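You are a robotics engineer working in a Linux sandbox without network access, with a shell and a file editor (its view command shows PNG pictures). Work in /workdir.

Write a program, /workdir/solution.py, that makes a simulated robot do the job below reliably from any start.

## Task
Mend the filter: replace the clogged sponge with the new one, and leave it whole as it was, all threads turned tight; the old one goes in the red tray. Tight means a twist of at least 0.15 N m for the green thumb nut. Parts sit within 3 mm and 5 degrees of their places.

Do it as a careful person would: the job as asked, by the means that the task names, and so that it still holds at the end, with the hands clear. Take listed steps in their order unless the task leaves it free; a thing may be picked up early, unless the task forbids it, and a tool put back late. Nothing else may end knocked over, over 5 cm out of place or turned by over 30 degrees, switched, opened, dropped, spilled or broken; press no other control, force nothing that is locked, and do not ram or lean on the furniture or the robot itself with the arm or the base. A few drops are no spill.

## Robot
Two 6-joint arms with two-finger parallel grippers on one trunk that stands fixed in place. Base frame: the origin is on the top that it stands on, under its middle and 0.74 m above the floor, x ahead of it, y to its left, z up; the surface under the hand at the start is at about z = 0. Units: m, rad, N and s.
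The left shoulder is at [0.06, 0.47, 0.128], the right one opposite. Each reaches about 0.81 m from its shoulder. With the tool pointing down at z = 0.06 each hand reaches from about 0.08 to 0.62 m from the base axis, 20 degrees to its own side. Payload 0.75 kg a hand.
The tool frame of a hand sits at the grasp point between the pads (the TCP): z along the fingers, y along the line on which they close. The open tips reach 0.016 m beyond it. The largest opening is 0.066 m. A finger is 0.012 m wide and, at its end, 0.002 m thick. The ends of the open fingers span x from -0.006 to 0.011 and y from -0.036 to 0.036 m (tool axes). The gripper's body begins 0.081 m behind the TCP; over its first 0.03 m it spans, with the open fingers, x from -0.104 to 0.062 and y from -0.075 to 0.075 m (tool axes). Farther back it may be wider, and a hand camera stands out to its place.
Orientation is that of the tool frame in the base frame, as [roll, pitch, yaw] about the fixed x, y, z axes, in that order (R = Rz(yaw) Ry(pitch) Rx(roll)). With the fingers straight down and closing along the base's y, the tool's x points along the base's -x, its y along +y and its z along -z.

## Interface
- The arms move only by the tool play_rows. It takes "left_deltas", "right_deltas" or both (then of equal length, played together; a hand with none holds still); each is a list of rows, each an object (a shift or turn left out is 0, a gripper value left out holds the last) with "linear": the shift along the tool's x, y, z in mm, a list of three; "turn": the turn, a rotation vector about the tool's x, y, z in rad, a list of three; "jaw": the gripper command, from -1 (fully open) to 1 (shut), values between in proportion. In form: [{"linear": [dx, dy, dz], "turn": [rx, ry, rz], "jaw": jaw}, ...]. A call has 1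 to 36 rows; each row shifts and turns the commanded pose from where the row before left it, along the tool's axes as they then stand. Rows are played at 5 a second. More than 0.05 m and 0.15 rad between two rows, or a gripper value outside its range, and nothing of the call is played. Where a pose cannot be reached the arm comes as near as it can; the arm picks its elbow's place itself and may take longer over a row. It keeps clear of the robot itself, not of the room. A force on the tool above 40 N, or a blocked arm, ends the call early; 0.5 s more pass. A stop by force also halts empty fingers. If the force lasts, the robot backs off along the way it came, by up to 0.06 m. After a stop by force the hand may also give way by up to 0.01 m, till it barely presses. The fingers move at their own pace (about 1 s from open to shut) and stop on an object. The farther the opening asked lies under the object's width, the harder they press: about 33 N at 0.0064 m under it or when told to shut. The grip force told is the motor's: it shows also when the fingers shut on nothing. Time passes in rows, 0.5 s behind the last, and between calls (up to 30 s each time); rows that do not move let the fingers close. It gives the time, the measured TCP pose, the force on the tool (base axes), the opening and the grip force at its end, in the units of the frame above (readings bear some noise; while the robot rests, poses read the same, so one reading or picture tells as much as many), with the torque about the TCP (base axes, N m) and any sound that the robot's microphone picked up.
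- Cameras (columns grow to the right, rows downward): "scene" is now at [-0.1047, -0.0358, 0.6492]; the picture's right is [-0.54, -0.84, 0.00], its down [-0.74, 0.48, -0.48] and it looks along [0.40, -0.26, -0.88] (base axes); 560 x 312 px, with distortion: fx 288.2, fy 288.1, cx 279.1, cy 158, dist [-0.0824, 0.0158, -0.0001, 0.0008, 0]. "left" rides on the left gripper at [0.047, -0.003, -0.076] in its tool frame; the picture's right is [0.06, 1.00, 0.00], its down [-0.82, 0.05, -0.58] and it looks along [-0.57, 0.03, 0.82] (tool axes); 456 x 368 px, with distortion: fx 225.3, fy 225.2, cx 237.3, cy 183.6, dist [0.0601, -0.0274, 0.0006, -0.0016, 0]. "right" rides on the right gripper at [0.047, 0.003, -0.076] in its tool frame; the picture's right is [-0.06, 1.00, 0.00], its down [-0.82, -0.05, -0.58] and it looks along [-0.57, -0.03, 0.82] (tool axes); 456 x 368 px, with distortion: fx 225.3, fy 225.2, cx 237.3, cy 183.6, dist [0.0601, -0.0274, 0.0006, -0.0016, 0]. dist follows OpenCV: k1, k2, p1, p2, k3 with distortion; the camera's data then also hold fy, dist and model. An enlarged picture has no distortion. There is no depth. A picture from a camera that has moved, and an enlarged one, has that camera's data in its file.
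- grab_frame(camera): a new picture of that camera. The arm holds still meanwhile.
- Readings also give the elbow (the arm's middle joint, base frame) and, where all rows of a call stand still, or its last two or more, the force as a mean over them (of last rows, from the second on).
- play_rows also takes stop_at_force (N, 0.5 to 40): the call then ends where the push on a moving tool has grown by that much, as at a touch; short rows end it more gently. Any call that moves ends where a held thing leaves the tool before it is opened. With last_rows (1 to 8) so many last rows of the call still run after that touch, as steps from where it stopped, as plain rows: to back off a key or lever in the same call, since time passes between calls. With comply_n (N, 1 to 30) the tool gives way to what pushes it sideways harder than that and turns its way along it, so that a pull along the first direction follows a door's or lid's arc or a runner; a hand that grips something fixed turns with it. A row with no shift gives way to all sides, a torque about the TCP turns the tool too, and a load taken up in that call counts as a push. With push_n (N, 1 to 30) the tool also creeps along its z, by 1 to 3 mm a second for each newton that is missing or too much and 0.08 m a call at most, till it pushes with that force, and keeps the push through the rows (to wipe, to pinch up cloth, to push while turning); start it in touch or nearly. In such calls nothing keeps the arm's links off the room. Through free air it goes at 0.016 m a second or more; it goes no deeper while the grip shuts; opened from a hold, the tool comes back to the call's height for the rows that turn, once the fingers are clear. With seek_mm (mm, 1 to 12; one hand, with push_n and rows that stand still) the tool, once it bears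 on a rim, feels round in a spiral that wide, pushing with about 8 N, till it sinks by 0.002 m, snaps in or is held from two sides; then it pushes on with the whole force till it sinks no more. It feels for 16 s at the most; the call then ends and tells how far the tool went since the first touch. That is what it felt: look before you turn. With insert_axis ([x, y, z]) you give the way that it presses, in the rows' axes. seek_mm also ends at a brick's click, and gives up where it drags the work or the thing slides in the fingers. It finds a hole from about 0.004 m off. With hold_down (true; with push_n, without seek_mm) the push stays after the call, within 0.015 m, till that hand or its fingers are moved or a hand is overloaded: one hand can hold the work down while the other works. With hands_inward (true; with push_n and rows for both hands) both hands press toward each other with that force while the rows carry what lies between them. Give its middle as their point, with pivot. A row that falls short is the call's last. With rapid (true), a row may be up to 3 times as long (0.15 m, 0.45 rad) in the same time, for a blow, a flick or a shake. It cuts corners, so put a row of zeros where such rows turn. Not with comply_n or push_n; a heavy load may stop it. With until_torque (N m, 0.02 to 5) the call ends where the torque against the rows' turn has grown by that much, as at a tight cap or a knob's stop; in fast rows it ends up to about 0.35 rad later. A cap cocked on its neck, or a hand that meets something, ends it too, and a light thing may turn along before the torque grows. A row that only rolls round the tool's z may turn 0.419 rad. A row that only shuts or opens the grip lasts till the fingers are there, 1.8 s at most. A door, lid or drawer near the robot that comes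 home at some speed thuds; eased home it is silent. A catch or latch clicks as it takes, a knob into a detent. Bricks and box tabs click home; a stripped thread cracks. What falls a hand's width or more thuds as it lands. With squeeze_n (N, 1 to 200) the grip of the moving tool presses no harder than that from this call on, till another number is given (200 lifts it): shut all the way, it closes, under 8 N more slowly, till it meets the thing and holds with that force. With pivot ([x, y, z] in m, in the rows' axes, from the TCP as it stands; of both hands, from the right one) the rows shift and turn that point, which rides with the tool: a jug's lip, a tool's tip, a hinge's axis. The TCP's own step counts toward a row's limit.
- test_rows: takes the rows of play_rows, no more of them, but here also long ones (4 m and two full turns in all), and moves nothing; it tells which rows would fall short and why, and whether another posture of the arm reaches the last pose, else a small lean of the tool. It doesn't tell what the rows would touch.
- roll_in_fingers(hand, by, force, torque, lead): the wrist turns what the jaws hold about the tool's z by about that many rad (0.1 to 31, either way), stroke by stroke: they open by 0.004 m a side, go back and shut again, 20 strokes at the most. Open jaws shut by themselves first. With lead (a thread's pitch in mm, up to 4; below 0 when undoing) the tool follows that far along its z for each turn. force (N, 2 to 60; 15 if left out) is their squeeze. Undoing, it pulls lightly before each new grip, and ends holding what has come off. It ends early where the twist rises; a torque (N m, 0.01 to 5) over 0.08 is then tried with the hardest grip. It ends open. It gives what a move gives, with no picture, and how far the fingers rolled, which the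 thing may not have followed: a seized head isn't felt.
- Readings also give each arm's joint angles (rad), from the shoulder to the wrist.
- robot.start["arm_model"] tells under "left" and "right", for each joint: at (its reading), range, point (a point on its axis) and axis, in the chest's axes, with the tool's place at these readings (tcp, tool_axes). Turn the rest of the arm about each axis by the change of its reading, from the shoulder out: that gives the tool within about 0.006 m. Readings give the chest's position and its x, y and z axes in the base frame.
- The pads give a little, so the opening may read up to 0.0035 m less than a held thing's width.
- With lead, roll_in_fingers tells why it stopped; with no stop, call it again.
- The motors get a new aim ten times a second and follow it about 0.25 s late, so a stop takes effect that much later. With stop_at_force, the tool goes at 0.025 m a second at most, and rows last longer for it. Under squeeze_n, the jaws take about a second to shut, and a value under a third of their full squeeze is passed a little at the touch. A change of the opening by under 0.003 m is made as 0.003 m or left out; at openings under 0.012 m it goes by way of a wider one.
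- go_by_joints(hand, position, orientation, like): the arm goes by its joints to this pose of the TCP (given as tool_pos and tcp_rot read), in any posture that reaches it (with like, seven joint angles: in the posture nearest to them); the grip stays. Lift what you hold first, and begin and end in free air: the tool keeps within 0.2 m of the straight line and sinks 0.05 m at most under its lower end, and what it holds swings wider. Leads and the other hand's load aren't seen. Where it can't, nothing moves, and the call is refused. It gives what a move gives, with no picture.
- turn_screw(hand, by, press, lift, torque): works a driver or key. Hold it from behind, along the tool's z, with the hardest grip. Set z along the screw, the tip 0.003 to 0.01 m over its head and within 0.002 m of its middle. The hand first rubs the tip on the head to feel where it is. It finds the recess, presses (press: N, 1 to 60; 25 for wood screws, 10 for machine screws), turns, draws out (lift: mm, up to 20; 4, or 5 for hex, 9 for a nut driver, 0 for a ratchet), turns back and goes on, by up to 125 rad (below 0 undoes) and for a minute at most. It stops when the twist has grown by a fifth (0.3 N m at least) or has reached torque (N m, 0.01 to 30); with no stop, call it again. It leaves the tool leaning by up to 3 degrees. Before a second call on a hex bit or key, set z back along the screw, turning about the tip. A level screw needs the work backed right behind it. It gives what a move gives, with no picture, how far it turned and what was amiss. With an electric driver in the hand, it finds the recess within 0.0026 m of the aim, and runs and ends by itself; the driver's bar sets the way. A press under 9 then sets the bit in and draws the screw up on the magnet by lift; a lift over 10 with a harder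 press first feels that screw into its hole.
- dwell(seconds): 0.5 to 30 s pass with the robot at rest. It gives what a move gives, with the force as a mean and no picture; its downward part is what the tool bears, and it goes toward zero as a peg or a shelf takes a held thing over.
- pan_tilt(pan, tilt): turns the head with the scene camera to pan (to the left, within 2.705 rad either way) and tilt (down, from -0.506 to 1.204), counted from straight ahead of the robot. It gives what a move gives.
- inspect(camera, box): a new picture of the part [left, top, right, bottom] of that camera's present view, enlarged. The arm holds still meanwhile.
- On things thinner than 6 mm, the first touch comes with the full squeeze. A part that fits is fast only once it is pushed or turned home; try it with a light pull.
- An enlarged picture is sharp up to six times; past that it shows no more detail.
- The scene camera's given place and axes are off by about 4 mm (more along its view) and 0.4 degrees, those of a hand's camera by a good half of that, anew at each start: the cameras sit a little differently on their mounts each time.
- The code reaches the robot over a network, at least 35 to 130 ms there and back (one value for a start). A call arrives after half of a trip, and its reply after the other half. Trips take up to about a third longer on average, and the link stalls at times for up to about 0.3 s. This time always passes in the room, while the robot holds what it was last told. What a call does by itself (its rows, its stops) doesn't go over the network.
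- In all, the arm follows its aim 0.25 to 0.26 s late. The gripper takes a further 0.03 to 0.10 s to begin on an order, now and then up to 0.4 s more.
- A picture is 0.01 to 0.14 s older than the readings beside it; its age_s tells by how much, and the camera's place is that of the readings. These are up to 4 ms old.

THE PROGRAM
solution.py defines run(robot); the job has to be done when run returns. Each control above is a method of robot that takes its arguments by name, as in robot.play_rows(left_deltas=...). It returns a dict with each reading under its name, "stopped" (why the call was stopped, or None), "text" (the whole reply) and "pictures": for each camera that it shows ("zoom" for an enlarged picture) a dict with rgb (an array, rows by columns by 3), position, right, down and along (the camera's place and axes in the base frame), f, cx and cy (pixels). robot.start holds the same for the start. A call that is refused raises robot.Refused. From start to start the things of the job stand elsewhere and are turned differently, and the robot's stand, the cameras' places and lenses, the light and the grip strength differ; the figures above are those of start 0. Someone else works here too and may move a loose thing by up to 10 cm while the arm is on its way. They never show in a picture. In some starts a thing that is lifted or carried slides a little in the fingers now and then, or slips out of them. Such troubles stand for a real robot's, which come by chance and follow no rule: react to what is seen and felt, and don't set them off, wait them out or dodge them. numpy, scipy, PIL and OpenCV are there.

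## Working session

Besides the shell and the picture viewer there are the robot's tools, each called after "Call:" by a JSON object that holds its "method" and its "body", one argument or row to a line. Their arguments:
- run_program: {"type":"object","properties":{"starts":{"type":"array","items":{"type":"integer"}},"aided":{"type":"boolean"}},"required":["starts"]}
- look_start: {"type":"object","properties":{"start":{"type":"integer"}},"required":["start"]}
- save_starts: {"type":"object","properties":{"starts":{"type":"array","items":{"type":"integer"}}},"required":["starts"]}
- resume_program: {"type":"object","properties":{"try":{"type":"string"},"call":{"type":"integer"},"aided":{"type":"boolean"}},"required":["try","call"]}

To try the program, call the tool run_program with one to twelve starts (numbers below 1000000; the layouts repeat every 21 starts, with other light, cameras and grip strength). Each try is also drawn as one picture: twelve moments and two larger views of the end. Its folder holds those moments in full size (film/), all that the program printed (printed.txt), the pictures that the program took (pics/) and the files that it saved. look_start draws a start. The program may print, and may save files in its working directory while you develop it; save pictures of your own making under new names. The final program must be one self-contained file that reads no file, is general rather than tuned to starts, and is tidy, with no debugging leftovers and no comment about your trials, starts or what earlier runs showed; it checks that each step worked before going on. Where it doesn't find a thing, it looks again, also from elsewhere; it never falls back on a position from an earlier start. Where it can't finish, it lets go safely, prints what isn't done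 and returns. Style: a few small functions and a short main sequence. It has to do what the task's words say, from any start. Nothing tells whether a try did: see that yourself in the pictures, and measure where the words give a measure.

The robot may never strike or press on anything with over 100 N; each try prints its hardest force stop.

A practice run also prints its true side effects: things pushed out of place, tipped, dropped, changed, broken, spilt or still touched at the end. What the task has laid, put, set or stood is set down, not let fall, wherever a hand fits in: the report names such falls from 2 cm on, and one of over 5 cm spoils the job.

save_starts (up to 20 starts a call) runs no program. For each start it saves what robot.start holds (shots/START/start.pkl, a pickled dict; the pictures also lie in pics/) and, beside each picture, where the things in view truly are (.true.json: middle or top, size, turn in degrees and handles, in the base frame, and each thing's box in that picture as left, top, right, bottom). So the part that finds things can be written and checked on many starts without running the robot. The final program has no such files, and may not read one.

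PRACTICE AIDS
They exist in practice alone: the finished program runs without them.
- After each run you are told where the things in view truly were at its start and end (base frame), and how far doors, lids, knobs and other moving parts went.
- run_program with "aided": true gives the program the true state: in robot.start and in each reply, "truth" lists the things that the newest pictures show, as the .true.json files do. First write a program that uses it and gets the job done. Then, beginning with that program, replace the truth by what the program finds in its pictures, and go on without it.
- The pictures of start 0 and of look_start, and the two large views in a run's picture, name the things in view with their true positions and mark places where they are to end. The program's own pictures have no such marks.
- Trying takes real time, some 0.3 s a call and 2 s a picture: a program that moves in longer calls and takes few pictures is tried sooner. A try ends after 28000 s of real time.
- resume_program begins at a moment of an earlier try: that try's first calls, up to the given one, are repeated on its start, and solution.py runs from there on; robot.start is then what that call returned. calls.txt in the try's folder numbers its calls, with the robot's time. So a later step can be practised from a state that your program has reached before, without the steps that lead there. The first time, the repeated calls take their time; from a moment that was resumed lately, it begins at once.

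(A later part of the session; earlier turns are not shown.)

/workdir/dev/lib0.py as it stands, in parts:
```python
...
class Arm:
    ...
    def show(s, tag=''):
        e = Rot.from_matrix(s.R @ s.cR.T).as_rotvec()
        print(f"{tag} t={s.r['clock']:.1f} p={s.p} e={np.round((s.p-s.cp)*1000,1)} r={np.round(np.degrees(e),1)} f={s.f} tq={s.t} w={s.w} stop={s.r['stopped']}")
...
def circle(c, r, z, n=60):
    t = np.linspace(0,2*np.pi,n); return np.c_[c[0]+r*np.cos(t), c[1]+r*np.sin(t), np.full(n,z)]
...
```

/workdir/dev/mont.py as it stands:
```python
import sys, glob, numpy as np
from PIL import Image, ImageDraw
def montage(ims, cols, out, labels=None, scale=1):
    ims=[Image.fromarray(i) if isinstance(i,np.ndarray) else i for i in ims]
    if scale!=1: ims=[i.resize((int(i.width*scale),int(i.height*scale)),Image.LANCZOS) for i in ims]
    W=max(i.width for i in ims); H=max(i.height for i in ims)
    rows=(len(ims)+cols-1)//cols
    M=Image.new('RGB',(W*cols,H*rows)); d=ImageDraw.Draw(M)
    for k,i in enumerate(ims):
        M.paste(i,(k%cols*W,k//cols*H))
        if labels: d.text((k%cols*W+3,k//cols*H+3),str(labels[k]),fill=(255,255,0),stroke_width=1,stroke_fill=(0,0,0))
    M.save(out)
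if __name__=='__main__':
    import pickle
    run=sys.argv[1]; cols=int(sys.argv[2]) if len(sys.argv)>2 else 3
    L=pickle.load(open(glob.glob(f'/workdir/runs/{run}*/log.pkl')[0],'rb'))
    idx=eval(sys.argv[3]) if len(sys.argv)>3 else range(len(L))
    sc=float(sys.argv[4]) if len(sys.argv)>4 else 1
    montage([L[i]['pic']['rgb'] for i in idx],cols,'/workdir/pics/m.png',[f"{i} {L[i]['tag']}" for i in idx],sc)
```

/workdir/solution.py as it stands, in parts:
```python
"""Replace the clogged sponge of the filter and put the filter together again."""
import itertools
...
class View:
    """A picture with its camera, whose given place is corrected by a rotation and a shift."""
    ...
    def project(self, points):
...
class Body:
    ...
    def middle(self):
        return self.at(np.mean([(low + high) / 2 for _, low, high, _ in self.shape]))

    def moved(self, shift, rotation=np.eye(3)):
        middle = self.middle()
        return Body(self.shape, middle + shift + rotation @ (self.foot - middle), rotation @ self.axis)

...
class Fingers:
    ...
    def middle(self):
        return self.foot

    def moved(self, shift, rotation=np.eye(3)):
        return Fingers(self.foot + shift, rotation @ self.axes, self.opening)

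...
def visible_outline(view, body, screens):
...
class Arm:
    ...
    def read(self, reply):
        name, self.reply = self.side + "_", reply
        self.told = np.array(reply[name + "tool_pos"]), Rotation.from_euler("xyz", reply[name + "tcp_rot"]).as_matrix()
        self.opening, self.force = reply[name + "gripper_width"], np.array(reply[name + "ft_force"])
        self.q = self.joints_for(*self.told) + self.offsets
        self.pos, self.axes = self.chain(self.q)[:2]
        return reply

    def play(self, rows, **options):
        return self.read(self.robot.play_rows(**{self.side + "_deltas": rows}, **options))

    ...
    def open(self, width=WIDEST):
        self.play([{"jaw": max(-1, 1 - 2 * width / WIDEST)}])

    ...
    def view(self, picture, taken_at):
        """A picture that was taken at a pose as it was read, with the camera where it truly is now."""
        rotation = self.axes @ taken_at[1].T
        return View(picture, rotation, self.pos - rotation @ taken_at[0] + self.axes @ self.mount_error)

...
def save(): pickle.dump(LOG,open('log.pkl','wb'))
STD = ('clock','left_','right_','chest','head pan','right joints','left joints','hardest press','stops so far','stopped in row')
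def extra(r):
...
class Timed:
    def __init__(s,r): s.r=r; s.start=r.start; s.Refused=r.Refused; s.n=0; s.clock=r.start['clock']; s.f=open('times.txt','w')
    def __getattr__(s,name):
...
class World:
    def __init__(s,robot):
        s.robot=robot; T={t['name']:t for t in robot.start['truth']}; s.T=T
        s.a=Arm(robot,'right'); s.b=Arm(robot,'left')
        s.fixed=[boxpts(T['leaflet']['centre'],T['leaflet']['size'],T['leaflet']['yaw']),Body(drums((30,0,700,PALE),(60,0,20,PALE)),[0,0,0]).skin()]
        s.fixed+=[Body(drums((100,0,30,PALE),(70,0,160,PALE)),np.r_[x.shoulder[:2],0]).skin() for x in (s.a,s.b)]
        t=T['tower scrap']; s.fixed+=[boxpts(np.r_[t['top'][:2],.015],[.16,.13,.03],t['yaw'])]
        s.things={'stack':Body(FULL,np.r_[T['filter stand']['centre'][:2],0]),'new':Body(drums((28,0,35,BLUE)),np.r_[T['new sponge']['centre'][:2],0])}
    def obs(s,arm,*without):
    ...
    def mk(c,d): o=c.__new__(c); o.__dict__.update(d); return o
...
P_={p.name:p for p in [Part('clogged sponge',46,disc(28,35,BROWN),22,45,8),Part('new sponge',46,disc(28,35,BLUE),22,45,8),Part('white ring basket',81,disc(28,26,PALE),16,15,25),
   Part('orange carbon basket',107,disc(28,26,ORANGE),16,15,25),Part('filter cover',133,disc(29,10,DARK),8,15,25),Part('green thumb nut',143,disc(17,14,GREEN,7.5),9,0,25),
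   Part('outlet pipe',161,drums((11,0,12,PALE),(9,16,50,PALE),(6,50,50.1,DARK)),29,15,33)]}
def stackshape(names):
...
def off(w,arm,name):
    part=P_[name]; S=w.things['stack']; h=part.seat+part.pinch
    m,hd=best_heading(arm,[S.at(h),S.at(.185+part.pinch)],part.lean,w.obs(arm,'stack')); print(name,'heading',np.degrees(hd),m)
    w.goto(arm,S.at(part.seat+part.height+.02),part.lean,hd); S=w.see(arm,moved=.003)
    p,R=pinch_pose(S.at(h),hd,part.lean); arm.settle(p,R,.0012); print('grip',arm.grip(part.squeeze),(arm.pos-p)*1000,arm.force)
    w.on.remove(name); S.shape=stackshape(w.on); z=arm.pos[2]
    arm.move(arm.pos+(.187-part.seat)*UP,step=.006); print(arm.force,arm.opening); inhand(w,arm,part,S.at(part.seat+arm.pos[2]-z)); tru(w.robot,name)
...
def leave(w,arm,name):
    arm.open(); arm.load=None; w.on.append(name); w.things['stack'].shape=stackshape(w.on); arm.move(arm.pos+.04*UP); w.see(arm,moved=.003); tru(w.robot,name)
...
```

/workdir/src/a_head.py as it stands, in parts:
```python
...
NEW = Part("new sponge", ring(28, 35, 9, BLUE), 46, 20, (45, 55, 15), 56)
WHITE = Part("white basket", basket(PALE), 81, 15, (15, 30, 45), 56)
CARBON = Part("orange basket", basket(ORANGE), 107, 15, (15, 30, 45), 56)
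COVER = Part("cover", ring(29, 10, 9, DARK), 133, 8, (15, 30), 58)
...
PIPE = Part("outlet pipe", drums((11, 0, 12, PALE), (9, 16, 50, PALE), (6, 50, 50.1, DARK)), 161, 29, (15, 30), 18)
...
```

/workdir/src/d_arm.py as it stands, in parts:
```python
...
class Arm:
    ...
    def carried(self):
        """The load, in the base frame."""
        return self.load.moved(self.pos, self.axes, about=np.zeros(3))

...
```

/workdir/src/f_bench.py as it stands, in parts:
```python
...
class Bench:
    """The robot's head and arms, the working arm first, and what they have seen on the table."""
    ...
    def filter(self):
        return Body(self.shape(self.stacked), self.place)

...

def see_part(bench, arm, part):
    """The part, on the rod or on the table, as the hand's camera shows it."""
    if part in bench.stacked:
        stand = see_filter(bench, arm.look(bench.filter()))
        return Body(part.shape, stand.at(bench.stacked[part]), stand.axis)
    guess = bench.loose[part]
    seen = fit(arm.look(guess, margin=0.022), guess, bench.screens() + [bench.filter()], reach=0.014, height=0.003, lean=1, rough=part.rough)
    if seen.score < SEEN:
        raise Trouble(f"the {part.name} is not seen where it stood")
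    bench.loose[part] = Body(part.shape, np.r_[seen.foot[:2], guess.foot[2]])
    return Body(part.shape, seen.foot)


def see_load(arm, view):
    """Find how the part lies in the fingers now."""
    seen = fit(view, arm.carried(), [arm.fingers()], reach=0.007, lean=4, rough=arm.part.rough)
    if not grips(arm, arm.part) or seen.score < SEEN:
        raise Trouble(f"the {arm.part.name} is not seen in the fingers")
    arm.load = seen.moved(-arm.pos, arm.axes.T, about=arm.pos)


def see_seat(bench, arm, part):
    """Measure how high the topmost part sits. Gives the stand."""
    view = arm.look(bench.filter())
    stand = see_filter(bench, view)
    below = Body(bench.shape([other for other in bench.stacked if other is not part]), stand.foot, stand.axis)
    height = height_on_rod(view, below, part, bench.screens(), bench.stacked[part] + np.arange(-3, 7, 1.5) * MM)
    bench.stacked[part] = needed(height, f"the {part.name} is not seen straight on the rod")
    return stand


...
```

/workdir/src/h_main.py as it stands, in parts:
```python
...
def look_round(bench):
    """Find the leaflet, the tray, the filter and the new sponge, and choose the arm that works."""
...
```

```bash
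cd /workdir && cat > dev/mk.sh <<'EOF'
#!/bin/bash
# mk.sh [extra files]: development build; mk.sh final: the program alone
cd /workdir
if [ "$1" = final ]; then cat src/[a-y]_*.py > solution.py; else cat src/[a-y]_*.py dev/hook.py "$@" > solution.py; fi
python3 -m py_compile solution.py && wc -l solution.py
EOF
cat > dev/hook.py <<'EOF'

# ======== dev hook
import pickle, time, traceback, io
np.set_printoptions(precision=1, suppress=True, linewidth=200)
LOG=[]; G=globals(); CUR={'n':0,'depth':0,'truth':None,'clock':0,'t0':time.time()}
TR=open('trace.txt','w')
def say(*a): print(f"{CUR['n']:4d}"+' '*CUR['depth'],*a,file=TR,flush=True)
class Pk(pickle.Pickler):
    def persistent_id(s,o):
        if isinstance(o,type) and G.get(o.__name__) is o: return o.__name__
        if isinstance(o,Part): return next(k for k in ('OLD','NEW','WHITE','CARBON','COVER','NUT','PIPE') if G[k] is o)
        if isinstance(o,Timed): return 'ROBOT'
class Unpk(pickle.Unpickler):
    def persistent_load(s,k): return G[k]
def dump(o,path):
    with open(path,'wb') as f: Pk(f).dump(o)
STD = ('clock','left_','right_','chest','head pan','right joints','left joints','stops so far','hardest press')
class Timed:
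    def __init__(s,r): s.r=r; s.start=r.start; s.Refused=r.Refused; s.f=open('times.txt','w')
    def __getattr__(s,name):
        def call(**k):
            t=time.time(); CUR['n']+=1; r=getattr(s.r,name)(**k); c=r.get('clock',CUR['clock'])
            s.f.write(f"{CUR['n']} {name} real {time.time()-t:.1f} sim {c-CUR['clock']:.1f} at {c}\n"); s.f.flush(); CUR['clock']=c
            if r.get('truth'): CUR['truth']=r['truth']
            if name=='play_rows':
                x=[l[:150] for l in r['text'].split('\n') if not l.startswith(STD)]
                if x: say('>>',x)
            return r
        return call
_vi=View.__init__
def _vi2(s,*a,**k): _vi(s,*a,**k); s.call=CUR['n']
View.__init__=_vi2
_fit=fit
def fit(view, guess, screens=(), **kw):
    b=_fit(view,guess,screens,**kw); who=traceback.extract_stack()[-2].name
    LOG.append(dict(tag=f'{who} {b.score:.2f}',view={k:v for k,v in view.__dict__.items() if k not in ('rgb','blurs')},guess=guess.moved(np.zeros(3)),body=b,screens=list(screens),kw=kw))
    say(f'fit#{len(LOG)-1} {who} {b.score:.2f} moved {(b.middle()-guess.middle())*1000} lean {np.degrees(b.axis[:2])} foot {b.foot*1000}')
    return b
def short(x):
    if isinstance(x,Part): return x.name
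    if isinstance(x,Arm): return x.side
    if isinstance(x,np.ndarray) and x.shape==(3,): return str(x*1000)
    if isinstance(x,(float,int,str)): return f'{x:.3g}' if isinstance(x,float) else str(x)
    return getattr(x,'__name__','')
def truth_line(*names):
    if CUR['truth']: say('TRUTH',' '.join(f"{t['name'].split()[-2][:3]}{t['name'].split()[-1][:3]}{[round(c*1000) for c in t['centre']]}y{t['yaw']:.0f}t{t['tilt']}" for t in CUR['truth'] if 'centre' in t and any(n in t['name'] for n in names))); CUR['truth']=None
KEY={'thumb nut':'nut','outlet pipe':'pipe','cover':'cover','orange basket':'orange','white basket':'white','new sponge':'new','clogged sponge':'clogged'}
def wrap(name,after=None,owner=None):
    f=getattr(owner,name) if owner else G[name]
    def g(*a,**k):
        if after is None: say(name,*filter(None,map(short,a)),f"t={CUR['clock']:.0f}/{time.time()-CUR['t0']:.0f}")
        CUR['depth']+=1
        try: r=f(*a,**k)
        except Trouble as e:
            if not hasattr(e,'told'): e.told=1; say('!!TROUBLE',name,e)
            raise
        finally: CUR['depth']-=1
        if after: after(r,*a)
        return r
    setattr(owner,name,g) if owner else G.__setitem__(name,g)
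for n in 'look_round survey take steady pull_off unscrew ease_off lift set_down slip_on screw_down regroup find_part check_tray leave'.split(): wrap(n)
st=lambda a:f'pos {a.pos*1000} F {np.array(a.reply[a.side+"_ft_force"])} tz {a.twist}'
wrap('pinch',lambda r,a,p:say('pinch',a.opening,a.squeeze,st(a)))
wrap('lower',lambda r,a,foot,*x:say('lowered',(a.carried().foot-foot)*1000,st(a)))
wrap('see_load',lambda r,a,v:(say('load',a.load.foot*1000,np.degrees(a.load.axis[:2]),a.opening,a.squeeze),truth_line(KEY[a.part.name],'stand')))
wrap('see_seat',lambda r,b,a,p:(say(f'seat {b.stacked[p]*1000:.1f}'),truth_line(KEY[p.name],'stand')))
wrap('see_part',lambda r,b,a,p:truth_line(KEY[p.name],'stand'))
wrap('settle',lambda r,a,pos,*x:say('settled',(a.pos-pos)*1000),Arm)
wrap('bear',lambda r,a,f:say('bear',f,st(a)),Arm)
wrap('roll',lambda r,a,by,*x:(abs(by)<.3 or a.opening<.04) and say(f'roll {by:.3f} {r} q {a.q[5]:.3f}',st(a)),Arm)
wrap('learn',lambda r,a,s:say('learnt',a.anchor*1000,np.degrees(a.offsets)),Arm)
wrap('nudge',lambda r,a,d:CUR.get('verbose') and say('nudge',a.side,round(d*1000,1),st(a)),Arm)
_persist=persist
def persist(bench,part,goal):
    k=STEPS.index((part,goal)); whole,bench.head.whole=bench.head.whole,None; dump((k,bench),f"state{CUR['n']}.pkl"); bench.head.whole=whole
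    say('==== STEP',k,part.name,goal.__name__); CUR['verbose']=part is PIPE; dump(LOG,'log.pkl'); _persist(bench,part,goal)
RESUME=None; STOP=None
_run=run
def run(robot):
    robot=G['ROBOT']=Timed(robot)
    try:
        if RESUME is None and STOP is None: return _run(robot)
        if RESUME:
            k,bench=Unpk(open(RESUME,'rb')).load(); CUR['n']=int(RESUME.split('state')[-1][:-4])
        else: k,bench=0,Bench(robot); look_round(bench)
        for step in STEPS[k:STOP]: persist(bench,*step)
        if STOP is None: leave(bench)
    finally:
        say('END',f"t={CUR['clock']:.0f}/{time.time()-CUR['t0']:.0f}"); dump(LOG,'log.pkl')
EOF
cat > dev/off.py <<'EOF'
import pickle,json,sys,glob,time
sys.path.insert(0,'/workdir/dev')
from mont import montage
exec(''.join(open(f).read() for f in sorted(glob.glob('/workdir/src/[a-y]_*.py'))))
np.set_printoptions(precision=2,suppress=True,linewidth=200)
class Unpk(pickle.Unpickler):
    def persistent_load(s,k): return globals().get(k)
def folder(run): return sorted(glob.glob(f'/workdir/runs/{run}*' if '_' not in run else f'/workdir/runs/{run.split("_")[0]}_start{run.split("_")[1]}'))[0]
def log(run,_c={}):
    if run not in _c: _c[run]=Unpk(open(folder(run)+'/log.pkl','rb')).load()
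    return _c[run]
def entry(run,i):
    e=log(run)[i]; v=View.__new__(View); v.__dict__.update(e['view']); v.blurs={}
    v.rgb=cv2.imread(glob.glob(f"{folder(run)}/pics/{v.call:03d}_*.png")[0])[...,::-1].astype(np.float32)
    return v,e['guess'],e['screens'],e['body'],e['kw']
def overlay(view, body, screens=(),g=1):
    im=(255*(view.rgb/255)**g).astype(np.uint8).copy()
    P,N,D=visible_outline(view,body,screens)
    for u in view.project(P) if len(P) else []: cv2.circle(im,tuple((u*16).astype(int)),12,(255,0,255),-1,cv2.LINE_AA,4)
    return im
EOF
cat > dev/show.py <<'EOF'
# show.py RUN "indices" [cols] [scale]
exec(open('/workdir/dev/off.py').read())
run=sys.argv[1]; idx=list(eval(sys.argv[2])); ims=[]
for i in idx:
    v,g,s,b,kw=entry(run,i); ims.append(overlay(v,b,s,.8))
montage(ims,int(sys.argv[3]) if len(sys.argv)>3 else 4,'/workdir/pics/m.png',[f"{i} {log(run)[i]['tag']}" for i in idx],float(sys.argv[4]) if len(sys.argv)>4 else .8)
EOF
dev/mk.sh
```

```text
1367 solution.py
```

Call:
{"method": "run_program", "body": {
  "starts": [7,11],
  "aided": true
}}

```text
start 7: the program ran to its end; ended at 102 s after 63 calls; force stops 0; side effects: none; picture: runs/020_start7/film.png
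truly, at the start (base frame, m): filter stand middle [0.132, -0.065, 0.086], turned -106.0 degrees; green gravel basket middle [0.132, -0.065, 0.033], turned -106.0 degrees; new sponge middle [0.038, -0.131, 0.018], turned -116.0 degrees; white ring basket middle [0.132, -0.065, 0.094], turned -106.0 degrees; orange carbon basket middle [0.132, -0.065, 0.12], turned -106.0 degrees; filter cover middle [0.132, -0.065, 0.138], turned -106.0 degrees; green thumb nut middle [0.132, -0.065, 0.15], turned -106.0 degrees; outlet pipe middle [0.132, -0.065, 0.186], turned -106.0 degrees; clogged sponge middle [0.132, -0.065, 0.063], turned -106.0 degrees; tower scrap top [0.173, 0.167, 0.004], turned -117.0 degrees; leaflet middle [0.367, -0.357, 0.133], turned -104.0 degrees
truly, at the end (base frame, m): filter stand middle [0.132, -0.065, 0.086], turned -106.0 degrees; green gravel basket middle [0.132, -0.065, 0.033], turned -106.0 degrees; new sponge middle [0.038, -0.131, 0.018], turned -116.0 degrees; white ring basket middle [0.132, -0.065, 0.094], turned -106.0 degrees; orange carbon basket middle [0.132, -0.065, 0.12], turned -106.0 degrees; filter cover middle [0.132, -0.065, 0.138], turned -106.0 degrees; green thumb nut middle [0.132, -0.065, 0.15], turned -106.0 degrees; outlet pipe middle [0.132, -0.065, 0.186], turned -106.0 degrees; clogged sponge middle [0.132, -0.065, 0.063], turned -106.0 degrees; tower scrap top [0.173, 0.167, 0.004], turned -117.0 degrees; leaflet middle [0.367, -0.357, 0.133], turned -104.0 degrees
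Trying again: the right hand gets no good sight of the filter.
Trying again: the right hand gets no good sight of the filter.
Trying again: the right hand gets no good sight of the filter.
Trying again: the right hand gets no good sight of the filter.
Stopped: the right hand gets no good sight of the filter. Not done: take off the outlet pipe, take off the thumb nut, take off the cover, take off the orange basket, take off the white basket, put the clogged sponge in the tray, fit the new sponge, fit the white basket, fit the orange basket, fit the cover, fit the thumb nut, fit the outlet pipe.

start 11: the program ran to its end; ended at 627 s after 347 calls; force stops 0; side effects: tower sponge old is still touched; picture: runs/020_start11/film.png
truly, at the start (base frame, m): filter stand middle [0.171, -0.148, 0.086], turned -150.0 degrees; green gravel basket middle [0.171, -0.148, 0.033], turned -150.0 degrees; new sponge middle [0.087, -0.107, 0.018], turned -118.0 degrees; white ring basket middle [0.171, -0.148, 0.094], turned -150.0 degrees; orange carbon basket middle [0.171, -0.148, 0.12], turned -150.0 degrees; filter cover middle [0.171, -0.148, 0.138], turned -150.0 degrees; green thumb nut middle [0.171, -0.148, 0.15], turned -150.0 degrees; outlet pipe middle [0.171, -0.148, 0.186], turned -150.0 degrees; clogged sponge middle [0.171, -0.148, 0.063], turned -150.0 degrees; tower scrap top [0.136, 0.169, 0.004], turned -74.0 degrees; leaflet middle [0.401, -0.412, 0.133], turned -79.0 degrees
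truly, at the end (base frame, m): filter stand middle [0.184, -0.132, 0.086], turned -105.0 degrees; green gravel basket middle [0.184, -0.132, 0.033], turned -105.0 degrees; new sponge middle [0.087, -0.107, 0.018], turned -118.0 degrees; white ring basket middle [0.321, -0.131, 0.013], turned 160.0 degrees; orange carbon basket middle [0.126, -0.012, 0.013], turned -99.0 degrees; filter cover middle [0.082, -0.218, 0.005], turned -88.0 degrees; green thumb nut middle [0.17, -0.267, 0.007], turned 39.0 degrees; outlet pipe middle [0.246, -0.041, 0.025], turned -127.0 degrees; clogged sponge middle [-0.011, -0.16, 0.059], turned 65.0 degrees; tower scrap top [0.136, 0.169, 0.004], turned -74.0 degrees; red tray middle [0.136, 0.169, 0.015], turned -74.0 degrees
Trying again: the clogged sponge is not seen in the fingers.
Trying again: the clogged sponge is not seen in the fingers.
Trying again: the clogged sponge is not seen in the fingers.
Trying again: the clogged sponge is not seen in the fingers.
Stopped: the clogged sponge is not seen in the fingers. Not done: put the clogged sponge in the tray, fit the new sponge, fit the white basket, fit the orange basket, fit the cover, fit the thumb nut, fit the outlet pipe.
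The right hand could not be cleared: the clogged sponge is not seen in the fingers.
```

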